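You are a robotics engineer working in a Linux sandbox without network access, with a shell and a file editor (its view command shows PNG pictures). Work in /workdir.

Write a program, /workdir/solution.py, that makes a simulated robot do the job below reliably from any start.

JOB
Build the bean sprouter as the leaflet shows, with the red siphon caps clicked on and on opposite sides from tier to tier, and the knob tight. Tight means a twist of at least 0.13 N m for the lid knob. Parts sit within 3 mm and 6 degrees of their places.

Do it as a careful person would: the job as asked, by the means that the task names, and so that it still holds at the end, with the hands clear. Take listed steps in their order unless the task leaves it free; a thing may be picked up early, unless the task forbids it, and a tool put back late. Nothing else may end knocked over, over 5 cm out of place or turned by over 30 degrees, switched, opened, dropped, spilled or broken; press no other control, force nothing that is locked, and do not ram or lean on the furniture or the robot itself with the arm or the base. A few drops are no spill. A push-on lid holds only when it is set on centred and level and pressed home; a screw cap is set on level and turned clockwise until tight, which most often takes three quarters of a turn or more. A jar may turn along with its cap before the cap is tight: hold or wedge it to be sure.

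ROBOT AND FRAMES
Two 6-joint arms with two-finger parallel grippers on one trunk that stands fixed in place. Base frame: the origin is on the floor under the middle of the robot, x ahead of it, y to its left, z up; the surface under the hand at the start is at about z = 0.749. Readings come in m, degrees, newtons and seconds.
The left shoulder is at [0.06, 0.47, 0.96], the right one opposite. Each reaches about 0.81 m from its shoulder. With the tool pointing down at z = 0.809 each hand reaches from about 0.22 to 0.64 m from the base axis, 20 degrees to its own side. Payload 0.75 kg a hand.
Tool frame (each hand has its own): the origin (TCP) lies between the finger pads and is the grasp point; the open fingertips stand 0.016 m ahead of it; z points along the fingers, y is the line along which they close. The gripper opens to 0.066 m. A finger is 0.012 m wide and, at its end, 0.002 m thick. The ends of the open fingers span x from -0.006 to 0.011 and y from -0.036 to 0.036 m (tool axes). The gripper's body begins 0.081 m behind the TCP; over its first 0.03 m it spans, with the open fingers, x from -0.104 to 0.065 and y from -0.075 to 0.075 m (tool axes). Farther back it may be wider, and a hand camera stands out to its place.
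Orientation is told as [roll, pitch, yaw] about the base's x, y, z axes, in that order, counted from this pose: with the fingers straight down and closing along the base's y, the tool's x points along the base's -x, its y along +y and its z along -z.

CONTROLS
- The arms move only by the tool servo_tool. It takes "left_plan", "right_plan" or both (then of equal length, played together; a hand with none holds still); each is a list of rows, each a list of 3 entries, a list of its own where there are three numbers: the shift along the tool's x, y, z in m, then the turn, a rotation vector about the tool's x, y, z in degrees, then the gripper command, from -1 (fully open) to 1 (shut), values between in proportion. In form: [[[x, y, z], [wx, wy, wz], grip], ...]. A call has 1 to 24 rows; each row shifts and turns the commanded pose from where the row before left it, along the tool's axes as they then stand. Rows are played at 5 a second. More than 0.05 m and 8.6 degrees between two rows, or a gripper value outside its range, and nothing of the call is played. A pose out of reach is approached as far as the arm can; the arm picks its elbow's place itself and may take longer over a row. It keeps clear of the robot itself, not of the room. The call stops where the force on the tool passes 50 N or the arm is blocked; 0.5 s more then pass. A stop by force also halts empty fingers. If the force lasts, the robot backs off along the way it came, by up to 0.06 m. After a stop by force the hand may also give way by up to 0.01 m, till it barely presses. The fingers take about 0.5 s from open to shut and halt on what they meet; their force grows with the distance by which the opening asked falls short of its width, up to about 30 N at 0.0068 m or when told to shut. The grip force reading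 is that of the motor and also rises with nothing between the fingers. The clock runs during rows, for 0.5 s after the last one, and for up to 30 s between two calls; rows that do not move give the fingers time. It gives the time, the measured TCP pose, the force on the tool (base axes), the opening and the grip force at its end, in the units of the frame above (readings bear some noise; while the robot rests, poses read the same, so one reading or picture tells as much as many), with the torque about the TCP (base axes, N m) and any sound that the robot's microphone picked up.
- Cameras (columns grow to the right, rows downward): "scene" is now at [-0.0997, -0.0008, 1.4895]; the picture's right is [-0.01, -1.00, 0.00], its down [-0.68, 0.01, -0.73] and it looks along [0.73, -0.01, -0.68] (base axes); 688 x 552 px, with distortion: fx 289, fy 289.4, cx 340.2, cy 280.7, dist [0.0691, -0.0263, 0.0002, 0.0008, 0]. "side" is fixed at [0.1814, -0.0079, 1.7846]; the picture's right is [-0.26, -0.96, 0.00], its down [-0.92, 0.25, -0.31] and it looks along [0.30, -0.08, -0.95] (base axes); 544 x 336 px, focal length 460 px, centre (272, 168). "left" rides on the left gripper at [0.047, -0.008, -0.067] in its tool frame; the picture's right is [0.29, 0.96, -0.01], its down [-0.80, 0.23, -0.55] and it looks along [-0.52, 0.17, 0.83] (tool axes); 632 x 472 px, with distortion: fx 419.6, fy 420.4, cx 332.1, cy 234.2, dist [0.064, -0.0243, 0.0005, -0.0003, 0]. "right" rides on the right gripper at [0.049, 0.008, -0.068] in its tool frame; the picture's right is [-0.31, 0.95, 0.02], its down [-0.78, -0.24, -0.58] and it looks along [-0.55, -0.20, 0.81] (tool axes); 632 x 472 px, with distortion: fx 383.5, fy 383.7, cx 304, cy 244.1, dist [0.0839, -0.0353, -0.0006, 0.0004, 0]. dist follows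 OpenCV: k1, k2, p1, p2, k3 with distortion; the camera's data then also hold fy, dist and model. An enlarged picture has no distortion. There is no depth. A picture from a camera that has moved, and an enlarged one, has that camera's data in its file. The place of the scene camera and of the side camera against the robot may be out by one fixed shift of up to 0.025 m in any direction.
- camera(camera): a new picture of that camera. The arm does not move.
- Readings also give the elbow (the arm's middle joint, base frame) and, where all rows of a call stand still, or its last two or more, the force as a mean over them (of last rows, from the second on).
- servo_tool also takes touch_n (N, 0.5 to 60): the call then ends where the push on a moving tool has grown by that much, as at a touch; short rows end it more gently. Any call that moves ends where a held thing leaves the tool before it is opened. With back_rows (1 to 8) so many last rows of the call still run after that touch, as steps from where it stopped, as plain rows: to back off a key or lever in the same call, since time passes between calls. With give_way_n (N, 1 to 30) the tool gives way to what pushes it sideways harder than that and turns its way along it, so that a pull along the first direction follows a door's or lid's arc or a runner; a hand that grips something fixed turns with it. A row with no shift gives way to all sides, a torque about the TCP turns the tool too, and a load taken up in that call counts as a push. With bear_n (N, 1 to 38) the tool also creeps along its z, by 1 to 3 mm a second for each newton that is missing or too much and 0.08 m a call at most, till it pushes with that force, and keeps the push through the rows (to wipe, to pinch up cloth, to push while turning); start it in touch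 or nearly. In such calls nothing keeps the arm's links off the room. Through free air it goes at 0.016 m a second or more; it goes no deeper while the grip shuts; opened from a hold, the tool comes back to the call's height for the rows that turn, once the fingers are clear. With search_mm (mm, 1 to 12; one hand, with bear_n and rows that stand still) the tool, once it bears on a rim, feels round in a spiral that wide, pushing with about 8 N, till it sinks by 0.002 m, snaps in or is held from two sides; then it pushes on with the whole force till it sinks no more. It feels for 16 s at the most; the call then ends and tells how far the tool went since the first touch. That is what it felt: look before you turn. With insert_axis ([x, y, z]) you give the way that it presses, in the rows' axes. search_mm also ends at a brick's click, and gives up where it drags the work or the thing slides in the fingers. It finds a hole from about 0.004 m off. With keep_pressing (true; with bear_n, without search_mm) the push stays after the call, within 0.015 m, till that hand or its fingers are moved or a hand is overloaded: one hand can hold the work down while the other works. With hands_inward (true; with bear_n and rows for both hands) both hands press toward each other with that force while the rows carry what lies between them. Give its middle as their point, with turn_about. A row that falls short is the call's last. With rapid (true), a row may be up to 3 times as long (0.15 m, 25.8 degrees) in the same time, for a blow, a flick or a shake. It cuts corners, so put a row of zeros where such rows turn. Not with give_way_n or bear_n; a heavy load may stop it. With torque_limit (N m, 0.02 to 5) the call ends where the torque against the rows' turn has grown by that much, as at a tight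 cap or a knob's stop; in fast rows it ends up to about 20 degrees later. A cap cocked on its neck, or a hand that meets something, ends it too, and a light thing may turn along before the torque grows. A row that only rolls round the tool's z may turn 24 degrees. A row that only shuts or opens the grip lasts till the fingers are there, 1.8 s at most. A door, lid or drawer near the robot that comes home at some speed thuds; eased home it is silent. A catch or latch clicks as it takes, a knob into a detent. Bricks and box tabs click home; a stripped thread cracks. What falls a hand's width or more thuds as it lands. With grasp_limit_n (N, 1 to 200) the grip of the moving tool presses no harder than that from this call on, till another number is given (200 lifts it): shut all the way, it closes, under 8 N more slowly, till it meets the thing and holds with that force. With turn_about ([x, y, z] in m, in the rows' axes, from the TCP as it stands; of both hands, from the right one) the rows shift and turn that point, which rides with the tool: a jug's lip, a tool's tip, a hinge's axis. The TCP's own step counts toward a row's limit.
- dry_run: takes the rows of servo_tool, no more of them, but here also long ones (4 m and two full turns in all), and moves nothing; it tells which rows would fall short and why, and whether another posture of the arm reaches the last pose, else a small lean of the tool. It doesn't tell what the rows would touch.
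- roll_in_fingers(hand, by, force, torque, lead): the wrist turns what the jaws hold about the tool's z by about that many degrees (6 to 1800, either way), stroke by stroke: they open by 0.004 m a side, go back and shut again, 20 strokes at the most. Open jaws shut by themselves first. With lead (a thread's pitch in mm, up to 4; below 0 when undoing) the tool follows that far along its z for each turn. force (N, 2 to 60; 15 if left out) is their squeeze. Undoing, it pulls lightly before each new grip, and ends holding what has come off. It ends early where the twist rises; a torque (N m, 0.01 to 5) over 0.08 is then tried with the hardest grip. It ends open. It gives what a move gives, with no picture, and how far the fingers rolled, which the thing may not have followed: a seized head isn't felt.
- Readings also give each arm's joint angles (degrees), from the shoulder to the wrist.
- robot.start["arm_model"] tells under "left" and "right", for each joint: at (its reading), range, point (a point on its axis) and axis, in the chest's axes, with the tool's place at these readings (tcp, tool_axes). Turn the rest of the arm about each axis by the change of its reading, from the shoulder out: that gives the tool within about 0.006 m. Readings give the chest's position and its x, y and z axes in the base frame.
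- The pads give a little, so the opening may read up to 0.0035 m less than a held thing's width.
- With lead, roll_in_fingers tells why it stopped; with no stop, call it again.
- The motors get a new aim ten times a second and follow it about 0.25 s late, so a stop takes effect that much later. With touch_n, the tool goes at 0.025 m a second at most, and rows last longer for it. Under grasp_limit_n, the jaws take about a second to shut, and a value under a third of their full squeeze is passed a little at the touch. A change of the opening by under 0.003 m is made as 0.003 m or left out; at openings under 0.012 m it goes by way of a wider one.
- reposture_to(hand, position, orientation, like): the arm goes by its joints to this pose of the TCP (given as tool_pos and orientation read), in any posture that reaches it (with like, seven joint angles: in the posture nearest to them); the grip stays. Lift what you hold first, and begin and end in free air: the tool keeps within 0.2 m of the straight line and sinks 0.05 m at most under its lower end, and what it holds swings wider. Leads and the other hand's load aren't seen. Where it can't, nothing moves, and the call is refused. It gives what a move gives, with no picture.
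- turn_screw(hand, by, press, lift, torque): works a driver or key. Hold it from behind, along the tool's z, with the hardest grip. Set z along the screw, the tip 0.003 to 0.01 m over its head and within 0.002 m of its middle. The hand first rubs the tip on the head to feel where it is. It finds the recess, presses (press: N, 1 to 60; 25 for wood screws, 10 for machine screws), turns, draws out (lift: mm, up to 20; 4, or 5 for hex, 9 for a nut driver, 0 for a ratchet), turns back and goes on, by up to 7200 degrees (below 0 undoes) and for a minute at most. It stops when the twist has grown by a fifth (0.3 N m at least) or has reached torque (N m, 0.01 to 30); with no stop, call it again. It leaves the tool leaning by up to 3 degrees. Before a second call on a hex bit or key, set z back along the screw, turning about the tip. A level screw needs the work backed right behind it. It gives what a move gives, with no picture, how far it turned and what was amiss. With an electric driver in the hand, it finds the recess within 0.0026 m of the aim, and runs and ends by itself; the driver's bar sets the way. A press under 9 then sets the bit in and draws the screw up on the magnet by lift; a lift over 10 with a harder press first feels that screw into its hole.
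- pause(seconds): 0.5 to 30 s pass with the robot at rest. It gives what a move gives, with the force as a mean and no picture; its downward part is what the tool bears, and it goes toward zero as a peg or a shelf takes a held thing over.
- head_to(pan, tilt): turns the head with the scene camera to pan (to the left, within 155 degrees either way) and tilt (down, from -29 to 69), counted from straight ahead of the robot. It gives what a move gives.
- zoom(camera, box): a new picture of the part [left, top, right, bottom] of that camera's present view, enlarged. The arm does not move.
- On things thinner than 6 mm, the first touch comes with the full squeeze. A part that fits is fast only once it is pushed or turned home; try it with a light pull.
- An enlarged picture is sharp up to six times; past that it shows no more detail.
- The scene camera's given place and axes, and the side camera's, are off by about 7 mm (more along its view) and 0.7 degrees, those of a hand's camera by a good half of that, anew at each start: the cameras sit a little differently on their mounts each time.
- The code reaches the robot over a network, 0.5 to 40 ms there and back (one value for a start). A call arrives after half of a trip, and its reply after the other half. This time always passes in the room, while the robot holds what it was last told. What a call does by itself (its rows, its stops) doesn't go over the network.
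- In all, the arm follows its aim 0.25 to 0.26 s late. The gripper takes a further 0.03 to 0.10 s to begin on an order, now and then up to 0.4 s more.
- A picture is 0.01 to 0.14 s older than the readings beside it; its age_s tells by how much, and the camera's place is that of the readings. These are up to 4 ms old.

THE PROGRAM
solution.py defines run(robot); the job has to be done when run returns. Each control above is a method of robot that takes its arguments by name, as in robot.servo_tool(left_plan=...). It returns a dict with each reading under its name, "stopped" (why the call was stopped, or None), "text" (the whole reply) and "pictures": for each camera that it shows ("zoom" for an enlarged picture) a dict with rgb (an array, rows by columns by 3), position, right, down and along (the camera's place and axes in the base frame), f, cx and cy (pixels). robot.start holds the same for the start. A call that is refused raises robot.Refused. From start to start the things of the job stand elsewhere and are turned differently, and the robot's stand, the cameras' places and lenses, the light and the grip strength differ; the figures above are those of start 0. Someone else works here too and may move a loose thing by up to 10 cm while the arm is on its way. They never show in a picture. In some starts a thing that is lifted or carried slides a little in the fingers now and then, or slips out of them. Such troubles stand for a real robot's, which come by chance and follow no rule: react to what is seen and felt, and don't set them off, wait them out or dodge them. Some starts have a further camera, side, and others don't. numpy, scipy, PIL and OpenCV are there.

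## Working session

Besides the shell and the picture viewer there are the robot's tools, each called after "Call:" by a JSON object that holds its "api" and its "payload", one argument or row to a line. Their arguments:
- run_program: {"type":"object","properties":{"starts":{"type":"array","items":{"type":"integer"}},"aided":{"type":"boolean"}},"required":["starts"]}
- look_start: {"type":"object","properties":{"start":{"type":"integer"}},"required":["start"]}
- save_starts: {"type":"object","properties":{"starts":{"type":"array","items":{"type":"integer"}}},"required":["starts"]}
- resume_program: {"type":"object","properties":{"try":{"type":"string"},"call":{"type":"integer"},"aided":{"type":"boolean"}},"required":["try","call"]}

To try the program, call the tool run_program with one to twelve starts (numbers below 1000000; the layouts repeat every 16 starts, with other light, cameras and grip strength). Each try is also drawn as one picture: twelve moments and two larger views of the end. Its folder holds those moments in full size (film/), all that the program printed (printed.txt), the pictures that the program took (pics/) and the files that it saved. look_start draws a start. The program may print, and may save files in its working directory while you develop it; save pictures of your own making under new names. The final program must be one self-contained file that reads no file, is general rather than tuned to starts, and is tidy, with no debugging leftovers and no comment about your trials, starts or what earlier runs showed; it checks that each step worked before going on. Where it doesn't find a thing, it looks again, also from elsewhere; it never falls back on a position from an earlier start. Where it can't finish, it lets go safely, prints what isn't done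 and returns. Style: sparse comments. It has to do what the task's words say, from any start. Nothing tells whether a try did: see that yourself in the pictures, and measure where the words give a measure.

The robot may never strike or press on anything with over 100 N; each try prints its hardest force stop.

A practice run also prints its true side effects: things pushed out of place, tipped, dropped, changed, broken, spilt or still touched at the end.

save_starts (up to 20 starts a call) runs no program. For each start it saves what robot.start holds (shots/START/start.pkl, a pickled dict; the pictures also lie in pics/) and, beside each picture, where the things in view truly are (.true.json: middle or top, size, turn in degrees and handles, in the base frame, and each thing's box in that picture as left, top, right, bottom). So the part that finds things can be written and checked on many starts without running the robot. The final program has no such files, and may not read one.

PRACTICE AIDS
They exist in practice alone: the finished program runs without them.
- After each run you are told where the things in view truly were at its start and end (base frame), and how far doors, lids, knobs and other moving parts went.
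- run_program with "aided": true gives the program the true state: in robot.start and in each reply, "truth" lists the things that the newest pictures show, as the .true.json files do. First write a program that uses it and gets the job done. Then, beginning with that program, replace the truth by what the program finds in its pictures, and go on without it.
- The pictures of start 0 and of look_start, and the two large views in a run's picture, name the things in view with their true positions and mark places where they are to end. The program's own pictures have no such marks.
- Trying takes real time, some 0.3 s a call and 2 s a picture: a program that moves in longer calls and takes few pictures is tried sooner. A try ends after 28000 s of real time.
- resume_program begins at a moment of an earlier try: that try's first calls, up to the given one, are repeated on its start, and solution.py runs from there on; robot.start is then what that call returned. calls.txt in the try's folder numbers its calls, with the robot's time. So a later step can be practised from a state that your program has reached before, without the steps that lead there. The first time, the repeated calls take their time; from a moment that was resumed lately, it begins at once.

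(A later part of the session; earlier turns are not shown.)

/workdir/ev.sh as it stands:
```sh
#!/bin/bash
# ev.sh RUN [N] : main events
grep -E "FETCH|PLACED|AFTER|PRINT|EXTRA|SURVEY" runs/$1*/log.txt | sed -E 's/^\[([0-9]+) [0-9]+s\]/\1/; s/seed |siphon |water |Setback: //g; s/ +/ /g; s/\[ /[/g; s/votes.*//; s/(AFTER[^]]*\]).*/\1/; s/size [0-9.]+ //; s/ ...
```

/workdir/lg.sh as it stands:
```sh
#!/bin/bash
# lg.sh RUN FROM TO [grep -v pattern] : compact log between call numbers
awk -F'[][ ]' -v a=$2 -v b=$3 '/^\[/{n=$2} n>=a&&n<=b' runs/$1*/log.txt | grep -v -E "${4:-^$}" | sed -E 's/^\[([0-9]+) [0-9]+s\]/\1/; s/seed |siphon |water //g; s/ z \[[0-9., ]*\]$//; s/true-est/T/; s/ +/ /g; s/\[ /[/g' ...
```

Call:
{"api": "run_program", "payload": {
  "starts": [40,41,42,43,44,45,46,47],
  "aided": true
}}

```text
start 40: the program ran to its end; ended at 806 s after 738 calls; force stops 0; side effects: none; picture: runs/020_start40/film.png
truly, at the start (base frame, m): sprouter basin middle [0.531, 0.052, 0.782], turned 104.0 degrees; seed tray middle [0.387, 0.336, 0.801], turned 97.0 degrees; seed divider middle [0.587, -0.273, 0.792], turned -62.0 degrees; seed tray middle [0.558, 0.35, 0.801], turned -160.0 degrees; seed divider middle [0.605, -0.317, 0.792], turned 106.0 degrees; seed tray middle [0.584, 0.199, 0.801], turned 96.0 degrees; seed divider middle [0.587, -0.374, 0.792], turned -76.0 degrees; water tank middle [0.431, 0.183, 0.801], turned 9.0 degrees; sprouter lid middle [0.416, -0.393, 0.795], turned -63.0 degrees; siphon cap middle [0.443, -0.212, 0.789], turned -12.0 degrees; siphon cap middle [0.427, -0.284, 0.789], turned -132.0 degrees; siphon cap middle [0.481, -0.216, 0.789], turned 102.0 degrees; siphon cap middle [0.467, -0.297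, 0.789], turned -162.0 degrees; lid knob middle [0.556, -0.434, 0.789], turned -58.0 degrees; seed tray board middle [0.487, 0.268, 0.768], turned -84.0 degrees; fittings board middle [0.526, -0.341, 0.773], turned -94.0 degrees
truly, at the end (base frame, m): sprouter basin middle [0.401, -0.082, 0.782], turned 78.0 degrees; seed tray middle [0.401, -0.082, 0.897], turned 166.0 degrees; seed divider middle [0.389, -0.079, 0.86], turned -13.0 degrees; seed tray middle [0.401, -0.082, 0.823], turned 167.0 degrees; seed divider middle [0.412, -0.086, 0.897], turned 166.0 degrees; seed tray middle [0.401, -0.082, 0.86], turned -14.0 degrees; seed divider middle [0.413, -0.085, 0.823], turned -13.0 degrees; water tank middle [0.401, -0.082, 0.934], turned -15.0 degrees; sprouter lid middle [0.401, -0.083, 0.966], turned -16.0 degrees; siphon cap middle [0.429, -0.09, 0.931], turned 168.0 degrees; siphon cap middle [0.372, -0.076, 0.82], turned -122.0 degrees; siphon cap middle [0.373, -0.075, 0.894], turned 109.0 degrees; siphon cap middle [0.429, -0.089, 0.857], turned -148.0 degrees; lid knob middle [0.401, -0.083, 0.981], turned 153.0 degrees; kitchen scale tare button middle [0.392, 0.532, 0.776], slid to -0.0 (shut 0.0, open 0.002); kitchen scale middle [0.475, 0.592, 0.766], turned -86.0 degrees
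truly, parts that move: kitchen scale tare button slides from 0 (shut) to 2 (open) mm: -0 at the start, -0 to -0 on the way, -0 at the end
Setback: the right arm was stopped: stopped in row 10 (right hand): the held thing left the tool; the commanded pose is now the measured one
The sprouter is built.

start 41: the program ran to its end; ended at 724 s after 692 calls; force stops 0; side effects: none; picture: runs/020_start41/film.png
truly, at the start (base frame, m): sprouter basin middle [0.469, -0.155, 0.777], turned -163.0 degrees; seed tray middle [0.515, 0.222, 0.795], turned 166.0 degrees; seed divider middle [0.543, -0.307, 0.787], turned 112.0 degrees; seed tray middle [0.387, 0.234, 0.795], turned -112.0 degrees; seed divider middle [0.513, -0.372, 0.787], turned 123.0 degrees; seed tray middle [0.515, 0.082, 0.795], turned -56.0 degrees; seed divider middle [0.55, -0.404, 0.787], turned 112.0 degrees; water tank middle [0.38, -0.457, 0.794], turned -129.0 degrees; sprouter lid middle [0.371, 0.085, 0.79], turned 93.0 degrees; siphon cap middle [0.335, -0.311, 0.784], turned -55.0 degrees; siphon cap middle [0.369, -0.357, 0.784], turned -11.0 degrees; siphon cap middle [0.405, -0.309, 0.784], turned 82.0 degrees; siphon cap middle [0.4, -0.338, 0.784], turned -21.0 degrees; lid knob middle [0.521, -0.492, 0.784], turned 59.0 degrees; seed tray board middle [0.451, 0.163, 0.764], turned -99.0 degrees; fittings board middle [0.46, -0.404, 0.769], turned -83.0 degrees
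truly, at the end (base frame, m): sprouter basin middle [0.357, -0.071, 0.777], turned 178.0 degrees; seed tray middle [0.357, -0.071, 0.884], turned 176.0 degrees; seed divider middle [0.345, -0.071, 0.849], turned 177.0 degrees; seed tray middle [0.357, -0.071, 0.815], turned 177.0 degrees; seed divider middle [0.369, -0.071, 0.815], turned 177.0 degrees; seed tray middle [0.357, -0.071, 0.849], turned -3.0 degrees; seed divider middle [0.368, -0.072, 0.884], turned 176.0 degrees; water tank middle [0.357, -0.071, 0.918], turned -5.0 degrees; sprouter lid middle [0.357, -0.071, 0.948], turned 84.0 degrees; siphon cap middle [0.33, -0.07, 0.812], turned -32.0 degrees; siphon cap middle [0.383, -0.073, 0.915], turned 16.0 degrees; siphon cap middle [0.383, -0.073, 0.846], turned 152.0 degrees; siphon cap middle [0.33, -0.069, 0.881], turned -11.0 degrees; lid knob middle [0.357, -0.071, 0.962], turned 122.0 degrees; kitchen scale tare button middle [0.351, 0.463, 0.773], slid to -0.0 (shut 0.0, open 0.002); kitchen scale middle [0.437, 0.518, 0.763], turned -90.0 degrees
truly, parts that move: kitchen scale tare button slides from 0 (shut) to 2 (open) mm: -0 at the start, -0 to -0 on the way, -0 at the end
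solution.py:1440: RuntimeWarning: invalid value encountered in arccos
  note('FETCH', t.kind.name, t.pose()[:3, 3], 'size', f'{self.world.size:.4f}', p.arm.name, 'cost', p.cost, p.hold[:3, 3], 'lean', np.arccos(-p.hold[2, 2]) / DEG, 'votes', t.votes)
The sprouter is built.

start 42: the program ran to its end; ended at 795 s after 753 calls; force stops 0; side effects: sprout basin hangs over the edge; picture: runs/020_start42/film.png
truly, at the start (base frame, m): sprouter basin middle [0.398, 0.054, 0.773], turned 128.0 degrees; seed tray middle [0.303, -0.273, 0.79], turned -179.0 degrees; seed divider middle [0.412, -0.14, 0.782], turned 109.0 degrees; seed tray middle [0.314, 0.391, 0.792], turned 165.0 degrees; seed divider middle [0.435, -0.198, 0.782], turned 87.0 degrees; seed tray middle [0.471, 0.334, 0.792], turned -100.0 degrees; seed divider middle [0.438, -0.237, 0.782], turned 61.0 degrees; water tank middle [0.417, 0.215, 0.792], turned 176.0 degrees; sprouter lid middle [0.297, 0.239, 0.787], turned 86.0 degrees; siphon cap middle [0.268, -0.108, 0.779], turned 35.0 degrees; siphon cap middle [0.252, -0.189, 0.779], turned -89.0 degrees; siphon cap middle [0.304, -0.138, 0.779], turned -60.0 degrees; siphon cap middle [0.306, -0.191, 0.779], turned 130.0 degrees; lid knob middle [0.4, -0.29, 0.779], turned -168.0 degrees; seed tray board middle [0.38, 0.293, 0.761], turned -100.0 degrees; fittings board middle [0.356, -0.214, 0.764], turned -89.0 degrees
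truly, at the end (base frame, m): sprouter basin middle [0.229, -0.007, 0.773], turned 86.0 degrees; seed tray middle [0.229, -0.006, 0.878], turned -94.0 degrees; seed divider middle [0.229, 0.005, 0.81], turned 86.0 degrees; seed tray middle [0.23, -0.007, 0.844], turned 86.0 degrees; seed divider middle [0.229, 0.005, 0.878], turned 86.0 degrees; seed tray middle [0.229, -0.007, 0.81], turned -94.0 degrees; water tank middle [0.229, -0.006, 0.912], turned 86.0 degrees; sprouter lid middle [0.24, 0.003, 0.944], turned 29.0 degrees; siphon cap middle [0.228, -0.033, 0.807], turned 36.0 degrees; siphon cap middle [0.231, 0.02, 0.909], turned -78.0 degrees; siphon cap middle [0.231, 0.02, 0.841], turned -56.0 degrees; siphon cap middle [0.228, -0.033, 0.875], turned 140.0 degrees; lid knob middle [0.234, -0.002, 0.955], turned -8.0 degrees; kitchen scale tare button middle [0.253, 0.634, 0.769], slid to -0.0 (shut 0.0, open 0.002); porridge oats box middle [0.508, -0.603, 0.861], turned -28.0 degrees; kitchen scale middle [0.353, 0.653, 0.759], turned -112.0 degrees
truly, parts that move: kitchen scale tare button slides from 0 (shut) to 2 (open) mm: -0 at the start, -0 to -0 on the way, -0 at the end
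Setback: the water tank is not where it was
Setback: the fingers missed the lid knob
Setback: the fingers missed the lid knob
The sprouter is built.

start 43: the program ran to its end; ended at 1408 s after 1582 calls; force stops 0; side effects: sprout basin hangs over the edge; picture: runs/020_start43/film.png
truly, at the start (base frame, m): sprouter basin middle [0.461, 0.086, 0.769], turned 45.0 degrees; seed tray middle [0.356, 0.299, 0.785], turned -72.0 degrees; seed divider middle [0.464, -0.182, 0.779], turned -119.0 degrees; seed tray middle [0.357, 0.468, 0.785], turned 4.0 degrees; seed divider middle [0.483, -0.238, 0.779], turned -117.0 degrees; seed tray middle [0.5, 0.297, 0.785], turned 172.0 degrees; seed divider middle [0.491, -0.293, 0.779], turned 74.0 degrees; water tank middle [0.485, 0.434, 0.785], turned 88.0 degrees; sprouter lid middle [0.335, -0.341, 0.781], turned 104.0 degrees; siphon cap middle [0.315, -0.175, 0.776], turned -7.0 degrees; siphon cap middle [0.314, -0.205, 0.776], turned 3.0 degrees; siphon cap middle [0.379, -0.159, 0.776], turned -169.0 degrees; siphon cap middle [0.373, -0.232, 0.776], turned 156.0 degrees; lid knob middle [0.501, -0.35, 0.776], turned -15.0 degrees; seed tray board middle [0.422, 0.385, 0.754], turned -90.0 degrees; fittings board middle [0.415, -0.271, 0.76], turned -89.0 degrees
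truly, at the end (base frame, m): sprouter basin middle [0.238, 0.0, 0.769], turned -2.0 degrees; seed tray middle [0.238, 0.0, 0.808], turned -92.0 degrees; seed divider middle [0.239, 0.013, 0.808], turned -92.0 degrees; seed tray middle [0.357, 0.468, 0.785], turned 4.0 degrees; seed divider middle [0.262, -0.03, 0.85], turned -90.0 degrees; seed tray middle [0.274, -0.005, 0.85], turned 69.0 degrees; seed divider middle [0.271, -0.012, 0.85], turned 86.0 degrees; water tank middle [0.485, 0.434, 0.785], turned 88.0 degrees; sprouter lid middle [0.335, -0.341, 0.781], turned 104.0 degrees; siphon cap middle [0.315, -0.175, 0.776], turned -7.0 degrees; siphon cap middle [0.237, -0.028, 0.805], turned 12.0 degrees; siphon cap middle [0.379, -0.159, 0.776], turned -169.0 degrees; siphon cap middle [0.376, -0.246, 0.776], turned 154.0 degrees; lid knob middle [0.501, -0.351, 0.776], turned -15.0 degrees; kitchen scale tare button middle [0.321, 0.594, 0.764], slid to -0.0 (shut 0.0, open 0.002); kitchen scale middle [0.406, 0.651, 0.753], turned -89.0 degrees
truly, parts that move: kitchen scale tare button slides from 0 (shut) to 2 (open) mm: -0 at the start, -0 to -0 on the way, -0 at the end
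Setback: the divider is not seen over the seed tray
Setback: the divider does not go in
Setback: the divider does not go in
Setback: the divider does not go in
Setback: the divider does not go in
Setback: the divider does not go in
Setback: the divider does not go in
Setback: the divider does not go in
Setback: the divider does not go in
Setback: the divider does not go in
Setback: the divider does not go in
Setback: the divider does not sit in its place
Setback: the divider is not where it was
Setback: the divider is not where it was
Setback: the divider is not seen over the seed tray
Setback: the siphon cap is not seen over the seed tray
Not done: fit the siphon cap, fit the seed tray, fit the divider, fit the siphon cap, fit the water tank, fit the siphon cap, fit the lid, fit the lid knob

start 44: the program ran to its end; ended at 724 s after 678 calls; force stops 0; side effects: none; picture: runs/020_start44/film.png
truly, at the start (base frame, m): sprouter basin middle [0.434, 0.033, 0.773], turned 30.0 degrees; seed tray middle [0.316, -0.364, 0.791], turned -82.0 degrees; seed divider middle [0.437, -0.237, 0.783], turned -58.0 degrees; seed tray middle [0.386, 0.322, 0.793], turned -171.0 degrees; seed divider middle [0.429, -0.288, 0.783], turned 123.0 degrees; seed tray middle [0.54, 0.355, 0.793], turned 81.0 degrees; seed divider middle [0.432, -0.349, 0.783], turned 90.0 degrees; water tank middle [0.53, 0.204, 0.793], turned -72.0 degrees; sprouter lid middle [0.401, 0.192, 0.788], turned 102.0 degrees; siphon cap middle [0.237, -0.228, 0.78], turned -32.0 degrees; siphon cap middle [0.258, -0.267, 0.78], turned 123.0 degrees; siphon cap middle [0.31, -0.229, 0.78], turned 138.0 degrees; siphon cap middle [0.356, -0.255, 0.78], turned -36.0 degrees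; lid knob middle [0.433, -0.404, 0.78], turned -10.0 degrees; fittings board middle [0.378, -0.317, 0.764], turned -85.0 degrees; seed tray board middle [0.465, 0.269, 0.761], turned -87.0 degrees
truly, at the end (base frame, m): sprouter basin middle [0.29, -0.025, 0.773], turned -10.0 degrees; seed tray middle [0.289, -0.025, 0.848], turned -101.0 degrees; seed divider middle [0.292, -0.013, 0.848], turned -101.0 degrees; seed tray middle [0.289, -0.025, 0.812], turned 79.0 degrees; seed divider middle [0.286, -0.036, 0.883], turned 78.0 degrees; seed tray middle [0.289, -0.025, 0.883], turned 78.0 degrees; seed divider middle [0.286, -0.036, 0.812], turned 79.0 degrees; water tank middle [0.289, -0.025, 0.919], turned -103.0 degrees; sprouter lid middle [0.289, -0.025, 0.949], turned 77.0 degrees; siphon cap middle [0.283, -0.052, 0.916], turned -34.0 degrees; siphon cap middle [0.295, 0.002, 0.809], turned 125.0 degrees; siphon cap middle [0.284, -0.052, 0.845], turned 141.0 degrees; siphon cap middle [0.295, 0.003, 0.881], turned -19.0 degrees; lid knob middle [0.289, -0.025, 0.964], turned 122.0 degrees; kitchen scale tare button middle [0.402, 0.589, 0.769], slid to -0.0 (shut 0.0, open 0.002); porridge oats box middle [0.535, -0.647, 0.866], turned -57.0 degrees
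truly, parts that move: kitchen scale tare button slides from 0 (shut) to 2 (open) mm: -0 at the start, -0 to -0 on the way, -0 at the end
The sprouter is built.

start 45: the program ran to its end; ended at 765 s after 706 calls; force stops 0; side effects: none; picture: runs/020_start45/film.png
truly, at the start (base frame, m): sprouter basin middle [0.43, -0.012, 0.777], turned 89.0 degrees; seed tray middle [0.478, 0.388, 0.794], turned -15.0 degrees; seed divider middle [0.451, -0.216, 0.786], turned 155.0 degrees; seed tray middle [0.307, 0.383, 0.794], turned 167.0 degrees; seed divider middle [0.48, -0.286, 0.786], turned 106.0 degrees; seed tray middle [0.468, 0.251, 0.794], turned 89.0 degrees; seed divider middle [0.475, -0.343, 0.786], turned -106.0 degrees; water tank middle [0.354, -0.392, 0.794], turned 89.0 degrees; sprouter lid middle [0.335, 0.241, 0.789], turned 17.0 degrees; siphon cap middle [0.295, -0.209, 0.784], turned -142.0 degrees; siphon cap middle [0.327, -0.266, 0.784], turned 137.0 degrees; siphon cap middle [0.348, -0.234, 0.784], turned 24.0 degrees; siphon cap middle [0.354, -0.28, 0.784], turned 101.0 degrees; lid knob middle [0.47, -0.388, 0.784], turned -112.0 degrees; seed tray board middle [0.406, 0.31, 0.764], turned -90.0 degrees; fittings board middle [0.412, -0.31, 0.768], turned -81.0 degrees
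truly, at the end (base frame, m): sprouter basin middle [0.29, -0.028, 0.777], turned 76.0 degrees; seed tray middle [0.29, -0.029, 0.883], turned -107.0 degrees; seed divider middle [0.287, -0.04, 0.849], turned -106.0 degrees; seed tray middle [0.29, -0.029, 0.814], turned -105.0 degrees; seed divider middle [0.293, -0.018, 0.883], turned 73.0 degrees; seed tray middle [0.29, -0.029, 0.849], turned 74.0 degrees; seed divider middle [0.292, -0.017, 0.814], turned -105.0 degrees; water tank middle [0.29, -0.029, 0.918], turned 73.0 degrees; sprouter lid middle [0.29, -0.029, 0.947], turned -18.0 degrees; siphon cap middle [0.297, -0.003, 0.846], turned -136.0 degrees; siphon cap middle [0.298, -0.003, 0.915], turned 148.0 degrees; siphon cap middle [0.283, -0.054, 0.811], turned 31.0 degrees; siphon cap middle [0.282, -0.054, 0.88], turned 174.0 degrees; lid knob middle [0.29, -0.029, 0.961], turned 69.0 degrees; kitchen scale tare button middle [0.278, 0.593, 0.773], slid to -0.0 (shut 0.0, open 0.002); kitchen scale middle [0.361, 0.652, 0.763], turned -87.0 degrees
truly, parts that move: kitchen scale tare button slides from 0 (shut) to 2 (open) mm: -0 at the start, -0 to -0 on the way, -0 at the end
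Setback: the water tank is not seen over the seed tray
solution.py:1440: RuntimeWarning: invalid value encountered in arccos
  note('FETCH', t.kind.name, t.pose()[:3, 3], 'size', f'{self.world.size:.4f}', p.arm.name, 'cost', p.cost, p.hold[:3, 3], 'lean', np.arccos(-p.hold[2, 2]) / DEG, 'votes', t.votes)
The sprouter is built.

start 46: the program ran to its end; ended at 823 s after 756 calls; force stops 0; side effects: none; picture: runs/020_start46/film.png
truly, at the start (base frame, m): sprouter basin middle [0.547, -0.011, 0.772], turned 46.0 degrees; seed tray middle [0.414, -0.349, 0.789], turned -116.0 degrees; seed divider middle [0.551, -0.214, 0.782], turned -101.0 degrees; seed tray middle [0.384, 0.343, 0.792], turned -146.0 degrees; seed divider middle [0.569, -0.283, 0.782], turned 88.0 degrees; seed tray middle [0.394, 0.18, 0.792], turned 7.0 degrees; seed divider middle [0.588, -0.32, 0.782], turned 73.0 degrees; water tank middle [0.548, 0.192, 0.792], turned -118.0 degrees; sprouter lid middle [0.535, 0.329, 0.787], turned -7.0 degrees; siphon cap middle [0.408, -0.202, 0.779], turned -47.0 degrees; siphon cap middle [0.39, -0.233, 0.779], turned -17.0 degrees; siphon cap middle [0.442, -0.218, 0.779], turned 146.0 degrees; siphon cap middle [0.448, -0.247, 0.779], turned -66.0 degrees; lid knob middle [0.554, -0.411, 0.779], turned -145.0 degrees; fittings board middle [0.497, -0.308, 0.764], turned -92.0 degrees; seed tray board middle [0.465, 0.268, 0.76], turned -89.0 degrees
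truly, at the end (base frame, m): sprouter basin middle [0.369, -0.06, 0.772], turned -11.0 degrees; seed tray middle [0.369, -0.06, 0.844], turned -102.0 degrees; seed divider middle [0.367, -0.072, 0.81], turned -101.0 degrees; seed tray middle [0.369, -0.06, 0.879], turned 77.0 degrees; seed divider middle [0.366, -0.071, 0.879], turned 77.0 degrees; seed tray middle [0.369, -0.06, 0.81], turned 79.0 degrees; seed divider middle [0.372, -0.05, 0.844], turned 78.0 degrees; water tank middle [0.369, -0.06, 0.913], turned -104.0 degrees; sprouter lid middle [0.369, -0.06, 0.943], turned -105.0 degrees; siphon cap middle [0.375, -0.034, 0.876], turned -31.0 degrees; siphon cap middle [0.374, -0.034, 0.807], turned -9.0 degrees; siphon cap middle [0.363, -0.087, 0.911], turned 149.0 degrees; siphon cap middle [0.363, -0.087, 0.841], turned -60.0 degrees; lid knob middle [0.369, -0.06, 0.957], turned 20.0 degrees; kitchen scale tare button middle [0.363, 0.53, 0.768], slid to -0.0 (shut 0.0, open 0.002); kitchen scale middle [0.445, 0.59, 0.758], turned -86.0 degrees
truly, parts that move: kitchen scale tare button slides from 0 (shut) to 2 (open) mm: -0 at the start, -0 to -0 on the way, -0 at the end
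Setback: the right arm was stopped: stopped in row 7 (right hand): the held thing left the tool; the commanded pose is now the measured one
The sprouter is built.

start 47: the program ran to its end; ended at 739 s after 716 calls; force stops 0; side effects: none; picture: runs/020_start47/film.png
truly, at the start (base frame, m): sprouter basin middle [0.454, -0.054, 0.777], turned 9.0 degrees; seed tray middle [0.385, 0.127, 0.796], turned 90.0 degrees; seed divider middle [0.503, -0.175, 0.786], turned 64.0 degrees; seed tray middle [0.356, 0.273, 0.796], turned -163.0 degrees; seed divider middle [0.524, -0.224, 0.786], turned 97.0 degrees; seed tray middle [0.502, 0.293, 0.796], turned 160.0 degrees; seed divider middle [0.53, -0.272, 0.786], turned 83.0 degrees; water tank middle [0.516, 0.149, 0.796], turned -156.0 degrees; sprouter lid middle [0.383, -0.322, 0.788], turned 177.0 degrees; siphon cap middle [0.356, -0.163, 0.783], turned 156.0 degrees; siphon cap middle [0.357, -0.232, 0.783], turned 128.0 degrees; siphon cap middle [0.403, -0.142, 0.783], turned -70.0 degrees; siphon cap middle [0.413, -0.201, 0.783], turned 159.0 degrees; lid knob middle [0.498, -0.342, 0.783], turned -89.0 degrees; fittings board middle [0.458, -0.259, 0.768], turned -83.0 degrees; seed tray board middle [0.44, 0.218, 0.765], turned -79.0 degrees
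truly, at the end (base frame, m): sprouter basin middle [0.342, -0.021, 0.777], turned -19.0 degrees; seed tray middle [0.342, -0.02, 0.88], turned -111.0 degrees; seed divider middle [0.346, -0.01, 0.813], turned 70.0 degrees; seed tray middle [0.342, -0.021, 0.813], turned -110.0 degrees; seed divider middle [0.338, -0.031, 0.847], turned 69.0 degrees; seed tray middle [0.342, -0.021, 0.847], turned 69.0 degrees; seed divider middle [0.346, -0.01, 0.88], turned 69.0 degrees; water tank middle [0.342, -0.02, 0.914], turned 68.0 degrees; sprouter lid middle [0.342, -0.02, 0.942], turned 157.0 degrees; siphon cap middle [0.332, -0.045, 0.877], turned 142.0 degrees; siphon cap middle [0.351, 0.004, 0.844], turned 135.0 degrees; siphon cap middle [0.352, 0.004, 0.911], turned -148.0 degrees; siphon cap middle [0.333, -0.045, 0.81], turned 158.0 degrees; lid knob middle [0.342, -0.02, 0.956], turned -115.0 degrees; kitchen scale tare button middle [0.348, 0.591, 0.773], slid to -0.0 (shut 0.0, open 0.002); kitchen scale middle [0.432, 0.648, 0.763], turned -89.0 degrees
truly, parts that move: kitchen scale tare button slides from 0 (shut) to 2 (open) mm: -0 at the start, -0 to -0 on the way, -0 at the end
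The sprouter is built.
```

```bash
cd /workdir && for s in 40 46; do echo == $s; ./ev.sh 020_start$s | grep -B2 -A3 "PRINT the right" | cut -c1-110; done; echo == 42; ./ev.sh 020_start42 | grep -A12 "FETCH lid \[" ; echo == 43; ./ev.sh 020_start43 0 420
```

```text
== 40
534 EXTRA {'stopped': 'stopped in row 10 (right hand): the held thing left the tool; the commanded pose is now
534 PLACED lid [46.7 -176.5 78.2 0.0 -0.0 -36.3] slip [-0.2 -0.0 -0.0 -0.2 -0.1 0.0]
534 PRINT the right arm was stopped: stopped in row 10 (right hand): the held thing left the tool; the command
540 SURVEY v540 found 1 [('lid', array([437., -306., 791.]))] missing []
540 FETCH lid [437.2 -306.0 790.9] right cost 0.4 [-0. -1.3 18.5] lean 8.0 
569 PLACED lid [0.4 0.9 -0.9 0.8 -0.7 0.1] slip [-0.0 -0.1 3.1 -0.0 -0.0 0.5]
== 46
179 FETCH tray [411.8 -350.3 809.5] right cost 0.0 [51.8 3. -3.4] lean 0.0 
191 EXTRA {'stopped': 'stopped in row 7 (right hand): the held thing left the tool; the commanded pose is now 
191 PRINT the right arm was stopped: stopped in row 7 (right hand): the held thing left the tool; the commande
197 SURVEY v197 found 1 [('tray', array([408., -364., 809.]))] missing []
197 FETCH tray [407.8 -363.7 808.7] right cost 0.0 [51.9 3. -3.4] lean 0.0 
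223 PLACED tray [0.1 0.1 0.9 -0.0 0.1 -0.3] slip [0.0 -0.1 3.4 0.7 1.3 0.3 ]
== 42
524 FETCH lid [296.7 240.1 780.8] left cost 0.4 [1.5 -2.6 17.7] lean 0.0 
557 PLACED lid [-0.0 -0.7 0.5 -0.3 -0.2 0.0] slip [-0.3 -0.0 -0.3 -0.1 -0.0 -0.0]
562 AFTER lid [0.7 0.6 0.0 0.2 0.0 0.1]
562 FETCH lid knob [395.6 -289.6 788.4] right cost 0.2 [0. 0. 1.5] lean 0.0 
596 PLACED lid knob [1.0 0.2 3.0 0.2 -0.0 -0.3] slip [-0.4 0.1 0.3 -0.2 1.0 -0.0]
601 AFTER lid knob [-0.1 -0.1 2.3 -0.4 -0.1 0.1 ]
708 PRINT the fingers missed the lid knob
715 SURVEY v715 found 0 [] missing []
729 PRINT the fingers missed the lid knob
735 SURVEY v735 found 0 [] missing []
753 PRINT The sprouter is built.
== 43
7 SURVEY v7 found 14 missing []
26 FETCH basin [454.0 87.8 791.4] left cost 0.0 [3. 54.3 -4.1] lean 0.0 
56 AFTER basin [0.4 1.2 0. 0. -0.0 0.3]
56 FETCH tray [349.5 300.5 806.3 ] left cost 0.0 [-54.2 3. -4.1] lean 0.0 
86 PLACED tray [0.1 -0.7 1.0 -0.1 -0.2 -0.1] slip [0.0 0.1 -0.3 -0.2 0.1 -0.1]
91 AFTER tray [0.1 -0.5 0.7 -0.1 -0.2 -0.0]
91 FETCH divider [457.7 -181.4 790.1] right cost 0.6 [0. 13.1 -0.1] lean 0.0 
134 PLACED divider [0.2 0.9 1.0 0.4 -0.2 0.1] slip [-0.3 0.0 -1.7 0.8 -1.1 0.1]
140 AFTER divider [-0.8 0.2 0.1 -0.0 -4.4 -0.0]
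140 FETCH cap [306.8 -204.5 784.8] right cost 0.7 [-0.7 -2.9 0.8] lean 0.0 
172 PLACED cap [0.7 0.9 0.0 0.3 -0.2 -0.0] slip [0.4 -0.0 0. -0.6 -0.2 0.0]
174 EXTRA {'heard': 'snap'}
177 FETCH tray [494.0 298.3 806.6] left cost 0.0 [54.2 -3. -4.1] lean 0.0 
210 PLACED tray [-1.1 0.0 0.8 -0.1 0.0 -0.0] slip [0.5 0.1 2.2 -0.6 0.6 -0.2]
215 AFTER tray [0.0 -0.1 -0.6 -0.0 -0.0 -0.1]
215 FETCH divider [476.3 -237.2 791.4] right cost 0.6 [0. 13.1 -0.1] lean 0.0 
261 PLACED divider [0.0 -0.7 43.0 -0.0 -0.2 0.9] slip [11.4 1.4 -25.6 4.1 -6.8 -1.8]
261 PRINT the divider is not seen over the tray
268 SURVEY v268 found 0 [] missing []
357 PLACED divider [-1.8 -0.6 33.6 0.1 0.0 -0.2 ] slip [12.2 1.3 -23.1 4.1 -7.1 3.9]
357 PRINT the divider does not go in
364 SURVEY v364 found 0 [] missing []
```

View /workdir/runs/020_start42/v0007.jpg

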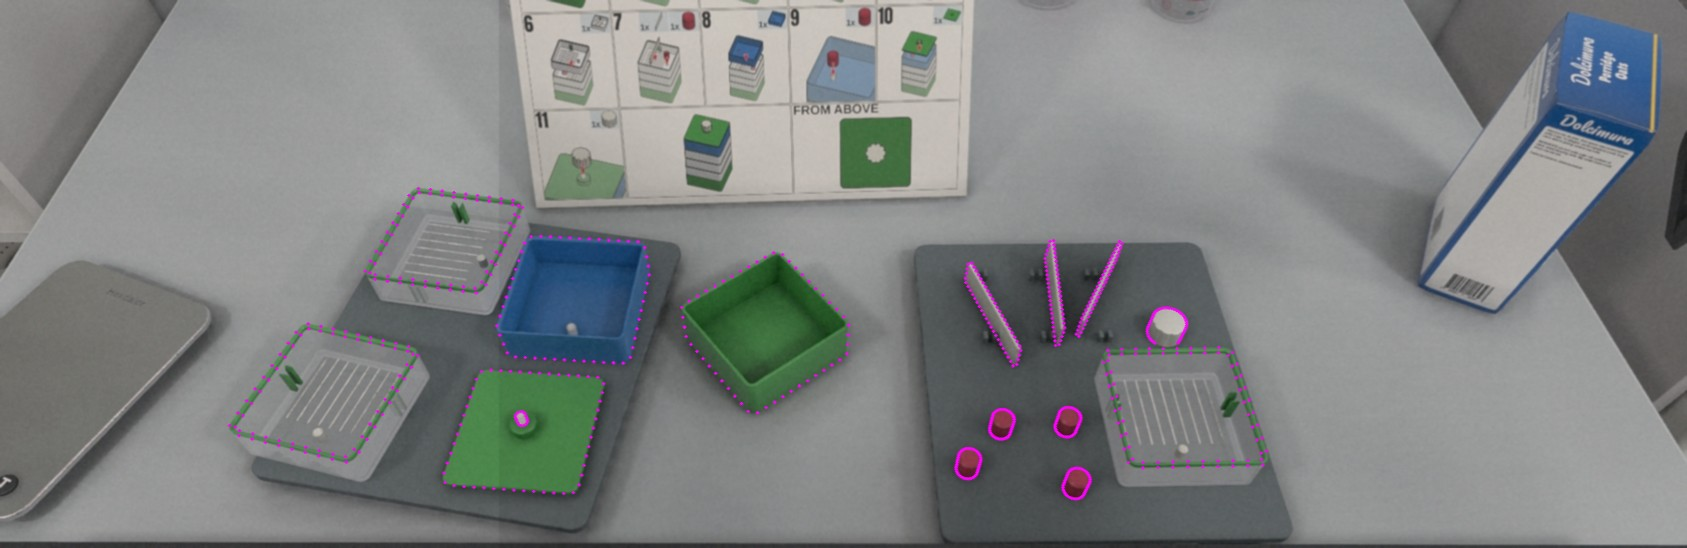

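```bash
cd /workdir && grep TWIST runs/020_start42/log.txt | sed -E 's/N\//,/g; s/0\.([0-9]{2})/\1/g' | cut -c1-1900; W=200 ./lg.sh 020_start42 598 735 "TWIST|lower|settle"; echo; W=230 ./lg.sh 020_start43 215 262
```

```text
[708 735s] TWIST -47/3,-02o -150/4,-04o -150/4,-01o -150/-3,00o -150/4,-04 -134/2,01 -118/5,06 -102/7,04 -86/6,-03 -70/6,04 -54/6,03 -38/-1,03 -22/0,07 -6/2,07 10/6,04 26/10,04 42/5,02 58/2,03 74/4,04 90/5,-01 106/10,00 122/11,03 138/5,-02 154/2,04 154/0,-01 154/-1,-02o -4/0,02o -150/-3,-02o -150/-3,-01o -150/0,-01 -134/4,00 -118/4,02 -102/2,04 -86/2,07 -70/8,01 -54/8,02 -38/2,03 -22/3,-01 -7/3,01 9/7,04 25/9,00 41/6,-01 58/-0,04 74/9,05 90/6,00 106/8,02 122/8,05 138/5,02 154/-2,03 154/0,-03 154/-1,01o -4/1,-01o -150/1,-03o -150/4,04 -134/4,02 -118/4,02 -102/5,04 -86/3,02 -70/2,04 -54/5,04 -38/5,05 -22/4,01 -6/7,02 10/3,06 26/1,00 42/6,01 58/5,04 74/8,03 90/5,05 106/11,07 122/5,07 138/5,05 154/7,05 154/5,00 154/-0,02o -3/8,-16o -150/2,-05o -150/10,-05 -150/10,-03 -150/14,06o -150/1,02o -150/4,-04o
[729 761s] TWIST -150/2,-01o -150/2,01o -150/-1,02o -150/17,-02 -150/17,-03 -150/5,04o -150/-4,01o
[752 791s] TWIST -150/2,02o -150/3,01o -150/1,04o -151/14,34 -139/17,1.33 -138/14,93 -138/20,35 -137/12,-02o -137/-4,02o
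600 v600 scene basin q1.00 s0.33 z0.1 [0.2 0.01 -0.04 0. -0. -0.01] T [1.7 -1. 2.8] yaw 0.2 tilt 0/0.0
600 v600 scene lid q1.00 s0.77 z5.6 [0.21 -1.91 -0.14 0.03 -0.01 -0.13] T [3.1 -1. 0.3] yaw 0.2 tilt 0/0.4
601 v601 right lid q1.00 s0.65 z2.2 [-0.17 -0.81 -0.25 -0.07 0.05 -0.07] T [1.6 -1.2 0.3] yaw 0.3 tilt 0/0.4
601 v601 right lid knob q0.99 s1.00 z1.2 [-0.08 -0.11 3.31 -0.02 -0.22 0.05] T [1.4 -1.3 2.4] yaw 7.3 tilt 0/0.4
601 AFTER lid knob [-0.14 -0.13 2.31 -0.46 -0.13 0.1 ] 
604 v604 right lid q1.00 s0.63 z0.9 [-0.93 -0.64 -0.64 -0.13 0.03 -0.09] T [1.5 -1.2 0.2] yaw 0.3 tilt 0/0.4
604 v604 right lid knob q0.98 s1.00 z0.5 [0.16 0.04 0.66 0.09 0.02 0. ] T [0.9 -0.5 0.3] yaw 7.4 tilt 0/0.1
638 v638 right lid q1.00 s0.49 z5.3 [7.73 4.06 0.38 -0.01 -0.13 -7.08] T [-1.8 6.4 0.3] yaw -6.5 tilt 0/0.4
638 v638 right lid knob q0.88 s0.59 z0.7 [0.21 0.31 -0.18 0.1 0.03 0.01] T [2.2 -0.3 -0.7] yaw -19.5 tilt 0/0.2
668 v668 right lid q0.00 s0.48 z1.7 [3.94 -0.44 0.01 -0. 0.01 1.29] T [-6.6 22.5 3.3] yaw -19.5 tilt 2/0.4
668 v668 right lid q0.00 s0.48 z2.3 [6.24 4.66 0.09 -0. -0. 1.64] T [-6.6 22.5 3.3] yaw -19.5 tilt 2/0.4
668 v668 right lid q0.52 s0.70 z3.9 [23.78 13.14 -0.05 0.01 -0.21 -19.94] T [-6.6 22.5 3.3] yaw -19.5 tilt 2/0.4
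668 v668 right lid q0.63 s0.70 z3.3 [23.13 12.01 3.27 -0.21 -0.51 -20.02] T [-6.6 22.5 3.3] yaw -19.5 tilt 2/0.4
668 v668 right lid knob q0.00 s0.66 z0.8 [0.22 1.75 -0.34 0.01 -0. 0.01] T [-6.8 22.6 1.6] yaw 41.4 tilt 2/0.3
698 v698 right lid q0.00 s0.37 z2.0 [5.99 -0.58 -0.05 -0.01 -0.03 -2.3 ] T [1.4 7.5 0.3] yaw -38.5 tilt 0/0.4
698 v698 right lid q0.00 s0.44 z0.6 [2.58 -0.78 -0.01 -0. -0. 0.4 ] T [1.4 7.5 0.3] yaw -38.5 tilt 0/0.4
698 v698 right lid q1.00 s0.48 z5.4 [7.74 1.71 0.15 -0.05 -0.17 -38.53] T [1.4 7.5 0.3] yaw -38.5 tilt 0/0.4
698 v698 right lid knob q0.89 s0.61 z1.4 [0.01 0.43 -1.76 0.1 0.12 -0.02] T [2.1 -0. -2.5] yaw -40.1 tilt 0/0.2
708 PRINT Setback: the fingers missed the lid knob
715 SURVEY v715 found 0 [] missing []
717 v717 left lid q0.19 s0.58 z4.1 [-11.4 -0.85 0.21 -0.02 0.36 3.01] T [-36.8 -15.3 1.3] yaw 4.1 tilt 41/0.4
717 v717 left lid q0.19 s0.59 z3.2 [-11.49 0.36 0.17 0.01 0.21 3.14] T [-36.8 -15.3 1.3] yaw 4.1 tilt 41/0.4
717 v717 left lid q0.31 s0.74 z3.8 [-33.94 20.01 0.1 0.04 0.06 3.47] T [-36.8 -15.3 1.3] yaw 4.1 tilt 41/0.4
717 v717 left lid q0.31 s0.75 z1.3 [-33.94 20.25 -0.01 -0.01 -0.02 3.46] T [-36.8 -15.3 1.3] yaw 4.1 tilt 41/0.4
717 v717 left lid knob q0.19 s1.00 z4.8 [7.67 11.54 2.01 0.31 -0.14 0.14] T [-42.9 -21.3 -2.8] yaw 1.0 tilt 41/0.5
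729 PRINT Setback: the fingers missed the lid knob
735 SURVEY v735 found 0 [] missing []

215 v215 left tray q0.99 s0.51 z2.8 [0.52 0.12 -2.15 0.07 -0.31 0.03] T [7.1 -1.8 -1. ] yaw -0.1 tilt 0/0.2
215 AFTER tray [0.01 -0.14 -0.64 -0.04 -0.03 -0.14] [22.73 1.11 0.81 0.16]
215 FETCH divider [476.31 -237.25 791.45] size 1.0103 right cost 0.65 [0. 13.17 -0.12] lean 0.0 votes [0. 0. 0. 0.]
218 v218 right divider q1.00 s1.00 z1.0 [-0.15 0.2 0.47 -0.01 -0.24 -0.12] T [6.7 -0.8 0.7] yaw -0.1 tilt 0/0.0
222 lower (-0.1,1.5,21.8|0.4|2N2) (-0.8,0.1,10.1|0.3|2N0) (0.6,0.8,0.6|0.2|2N2) (-2.0,-0.8,-4.6|0.3|0N4)
223 v223 right divider q1.00 s0.49 z0.6 [0.21 -0.36 0.14 -0.01 -0.11 0.04] T [6.9 -0.7 0.6] yaw 0.1 tilt 0/0.1
224 settle (-0.8,0.1,21.3|0.3|1N8)
229 lower (-0.9,0.2,14.1|0.2|2N7) (0.6,-0.7,7.4|0.3|2N5) (1.8,-0.7,1.6|0.3|1N1) (1.7,-0.1,0.9|0.3|3N2) (0.0,1.2,-0.9|0.3|2N1)
232 v232 right divider held q1.00 s0.28 z0.4 [-0.05 -0.04 0.25 -0.41 0.03 -0.02] T [6.2 -1. -0.1] yaw -0.2 tilt 0/0.3
232 width 1.9
234 v234 scene basin q1.00 s0.34 z0.3 [0.16 -0.02 -0.06 0. -0. 0.03] T [7.7 -1.3 0.7] yaw 0.6 tilt 0/0.0
234 v234 scene divider held q0.59 s0.27 z0.8 [0.44 -0.59 0.54 -0.05 0.34 -0.02] T [5.8 -0.9 0.1] yaw 0.3 tilt 0/0.3
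234 v234 scene tray q0.99 s0.74 z0.3 [0.06 0.01 0. -0.02 -0.02 0.02] T [6.8 -1.7 -0.3] yaw -0.2 tilt 0/0.2
235 v235 right divider held q0.54 s0.28 z0.3 [-0.02 0.06 0.11 -0.06 -0.05 0.03] T [5.3 -1.2 -1.2] yaw 0.2 tilt 0/0.6
235 v235 right divider held q0.61 s0.28 z1.0 [0.21 -0.01 0.19 -0.25 0.97 0.42] T [5.3 -1.2 -1.2] yaw 0.2 tilt 0/0.6
235 v235 right divider held q0.80 s0.30 z3.0 [-0.41 11.58 17.18 -6.44 1.11 2.87] T [5.3 -1.2 -1.2] yaw 0.2 tilt 0/0.6
235 v235 right tray q0.99 s0.66 z1.4 [-0.27 -0.66 0.45 -0. 0.14 -0.05] T [6.9 -1.8 -0.5] yaw -0.2 tilt 0/0.1
241 lower (-3.7,-0.3,35.2|2.6|-1N9) (-0.6,0.8,27.6|0.9|1N1) (-0.5,-0.0,17.3|0.2|1N1) (-0.5,0.6,12.6|0.3|6N1) (-0.3,1.0,2.4|0.3|5N3) (-0.5,0.6,-0.1|0.3|6N3)
242 v242 scene basin q1.00 s0.33 z0.4 [0.2 -0.05 -0.06 0. -0. -0.01] T [7.6 -1.3 0.7] yaw 0.6 tilt 0/0.0
242 v242 scene divider held q0.89 s0.19 z4.7 [4.24 0.03 12. 0.16 3.25 -0.98] T [14.4 -0.4 -15. ] yaw -3.2 tilt 7/0.2
242 v242 scene tray q0.91 s0.63 z0.6 [0.01 -0.14 0.03 0.01 -0. 0.06] T [7. -1.8 -1.3] yaw -0.2 tilt 0/0.2
243 v243 right divider held q0.33 s0.27 z2.1 [0.03 -0.44 -0.01 0.2 -0.45 -0.27] T [14.6 -3. -25.3] yaw -2.3 tilt 7/2.4
243 v243 right divider held q0.70 s0.23 z3.7 [-0.84 -5.53 -0.91 2.95 1.59 -3.69] T [14.6 -3. -25.3] yaw -2.3 tilt 7/2.4
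243 v243 right divider held q0.37 s0.27 z2.0 [1. -1.12 -9.4 -0.94 1.78 -4.05] T [14.6 -3. -25.3] yaw -2.3 tilt 7/2.4
243 v243 right tray q0.98 s0.61 z1.1 [0.29 -0.14 0.12 0.1 -0.08 -0.03] T [6.8 -1.8 -1.5] yaw -0.3 tilt 0/0.1
249 lower (-1.2,-0.8,8.7|1.3|0N10) (-0.8,-0.3,8.1|0.6|3N8) (-0.4,0.1,5.5|0.2|2N6) (0.4,0.0,3.2|0.4|4N2) (0.5,0.1,2.7|0.5|6N1) (0.8,-0.5,-0.1|0.1|7N6)
253 settle (0.9,-0.5,36.6|0.1|5N6) (0.9,-0.4,36.6|0.1|4N7) (1.0,-0.4,36.5|0.3|4N7) (-0.1,-0.3,36.7|0.3|3N5)
254 lower (0.1,0.6,42.2|0.2|11N1)
259 lower (-0.1,1.6,3.9|0.4|1N4) (0.5,0.6,1.3|0.3|1N1) (0.1,0.3,0.4|0.2|2N2)
260 v260 scene basin q1.00 s0.34 z0.2 [-0.03 -0. -0.05 0. -0. -0.04] T [7.4 -1.2 0.5] yaw 0.5 tilt 0/0.0
260 v260 scene divider held q0.00 s0.22 z1.2 [-0.22 0.33 -1.82 -0.2 -0.45 -0.2 ] T [13.6 -2. -20.9] yaw -2.4 tilt 22/0.2
260 v260 scene tray q0.65 s0.57 z3.0 [0.65 -0.16 0.03 0.01 -0.02 -0.06] T [7.9 0.2 -1.2] yaw -0.3 tilt 0/0.1
260 v260 scene tray q0.96 s0.57 z0.6 [1.05 -0.38 -0.01 -0. 0.01 -0.79] T [7.9 0.2 -1.2] yaw -0.3 tilt 0/0.1
261 v261 right divider held q0.00 s0.27 z1.3 [0.16 0.37 0.12 -0.08 -0.44 0.06] T [13.6 -2.1 -21. ] yaw -2.4 tilt 22/0.2
261 v261 right divider held q0.61 s0.23 z3.5 [-1.7 -2.95 0.83 -2.43 -0.15 -4.88] T [13.6 -2.1 -21. ] yaw -2.4 tilt 22/0.2
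261 v261 right divider held q0.62 s0.24 z2.1 [-0.14 -2.73 -6.38 -6.04 0.43 -6.2 ] T [13.6 -2.1 -21. ] yaw -2.4 tilt 22/0.2
261 v261 right tray q0.99 s0.59 z1.4 [0.23 -0.08 -0.32 0.01 -0.03 -0.06] T [7.6 -0.9 -1.2] yaw 0.5 tilt 0/0.1
261 PLACED divider [0.02 -0.77 43.05 -0.05 -0.2 0.95] slip [11.41 1.49 -25.64 4.16 -6.87 -1.81]
261 PRINT Setback: the divider is not seen over the tray
```

```bash
cd /workdir && cat > sl.sh <<'EOF'
#!/bin/bash
# real slides: held matches with high quality and surprise
for d in runs/$1*; do grep -H " held " $d/log.txt | awk '{for(i=1;i<=NF;i++){if($i~/^q[01]\./)q=substr($i,2); if($i~/^z[0-9]+\./)z=substr($i,2)} if(q>0.8&&z+0>3.3)print}' | sed -E 's/^runs\/[0-9]+_start//; s/\/log.txt:\[([0-9]+) [0-9]+s\]/ \1/; s/seed |siphon |water //g; s/ z \[[0-9., ]*\]$//; s/true-est/T/; s/ +/ /g; s/\[ /[/g; s/ v[0-9]+//; s/([0-9]\.[0-9])[0-9]+ /\1 /g'; done
EOF
chmod +x sl.sh; ./sl.sh 020 | grep -v "^43 [3-9]..\|^43 1..." ; for s in 40 41 44 45 46 47; do grep TWIST runs/020_start$s/log.txt | sed -E 's/N\//,/g; s/0\.([0-9]{2})/\1/g' | rev | cut -c1-260 | rev; done; grep -c "EXTRA.*snap" runs/020*/log.txt; grep "EXTRA" runs/020*/log.txt | grep -v "'snap'}" | cut -c1-120
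```

```text
40 556 right lid held q1.0 s0.3 z6.7 [-0.0 0.0 -2.7 0.4 -0.0 -0.08] T [-4.7 -5.5 -1.3] yaw -1.1 tilt 1/0.6
41 67 left tray held q1.0 s0.1 z3.7 [1.7 -4.1 6.6 7.0 10.7 -4.23] T [0.4 -0. 2.6] yaw -2.2 tilt 0/0.1
41 69 scene tray held q1.0 s0.4 z4.7 [-1.8 1.9 -7.2 -9.1 -8.1 3.06] T [-1.1 1.2 -5.1] yaw 2.9 tilt 14/0.6
41 187 left tray held q1.0 s0.0 z3.6 [-2.1 -0.1 6.5 0.2 -1.6 -1.93] T [1.2 -0.9 3.2] yaw -2.1 tilt 1/1.1
43 242 scene divider held q0.8 s0.1 z4.7 [4.2 0.0 12. 0.1 3.2 -0.98] T [14.4 -0.4 -15. ] yaw -3.2 tilt 7/0.2
runs/020_start40/log.txt:4
runs/020_start41/log.txt:4
runs/020_start42/log.txt:4
runs/020_start43/log.txt:1
runs/020_start44/log.txt:4
runs/020_start45/log.txt:4
runs/020_start46/log.txt:4
runs/020_start47/log.txt:4
runs/020_start40/log.txt:[534 553s]    EXTRA {'stopped': 'stopped in row 10 (right hand): the held thing left the tool; 
runs/020_start46/log.txt:[191 211s]    EXTRA {'stopped': 'stopped in row 7 (right hand): the held thing left the tool; tbash: rev: command not found
bash: rev: command not found
bash: rev: command not found
bash: rev: command not found
bash: rev: command not found
bash: rev: command not found
bash: rev: command not found
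bash: rev: command not found
bash: rev: command not found
bash: rev: command not found
bash: rev: command not found
bash: rev: command not found
```

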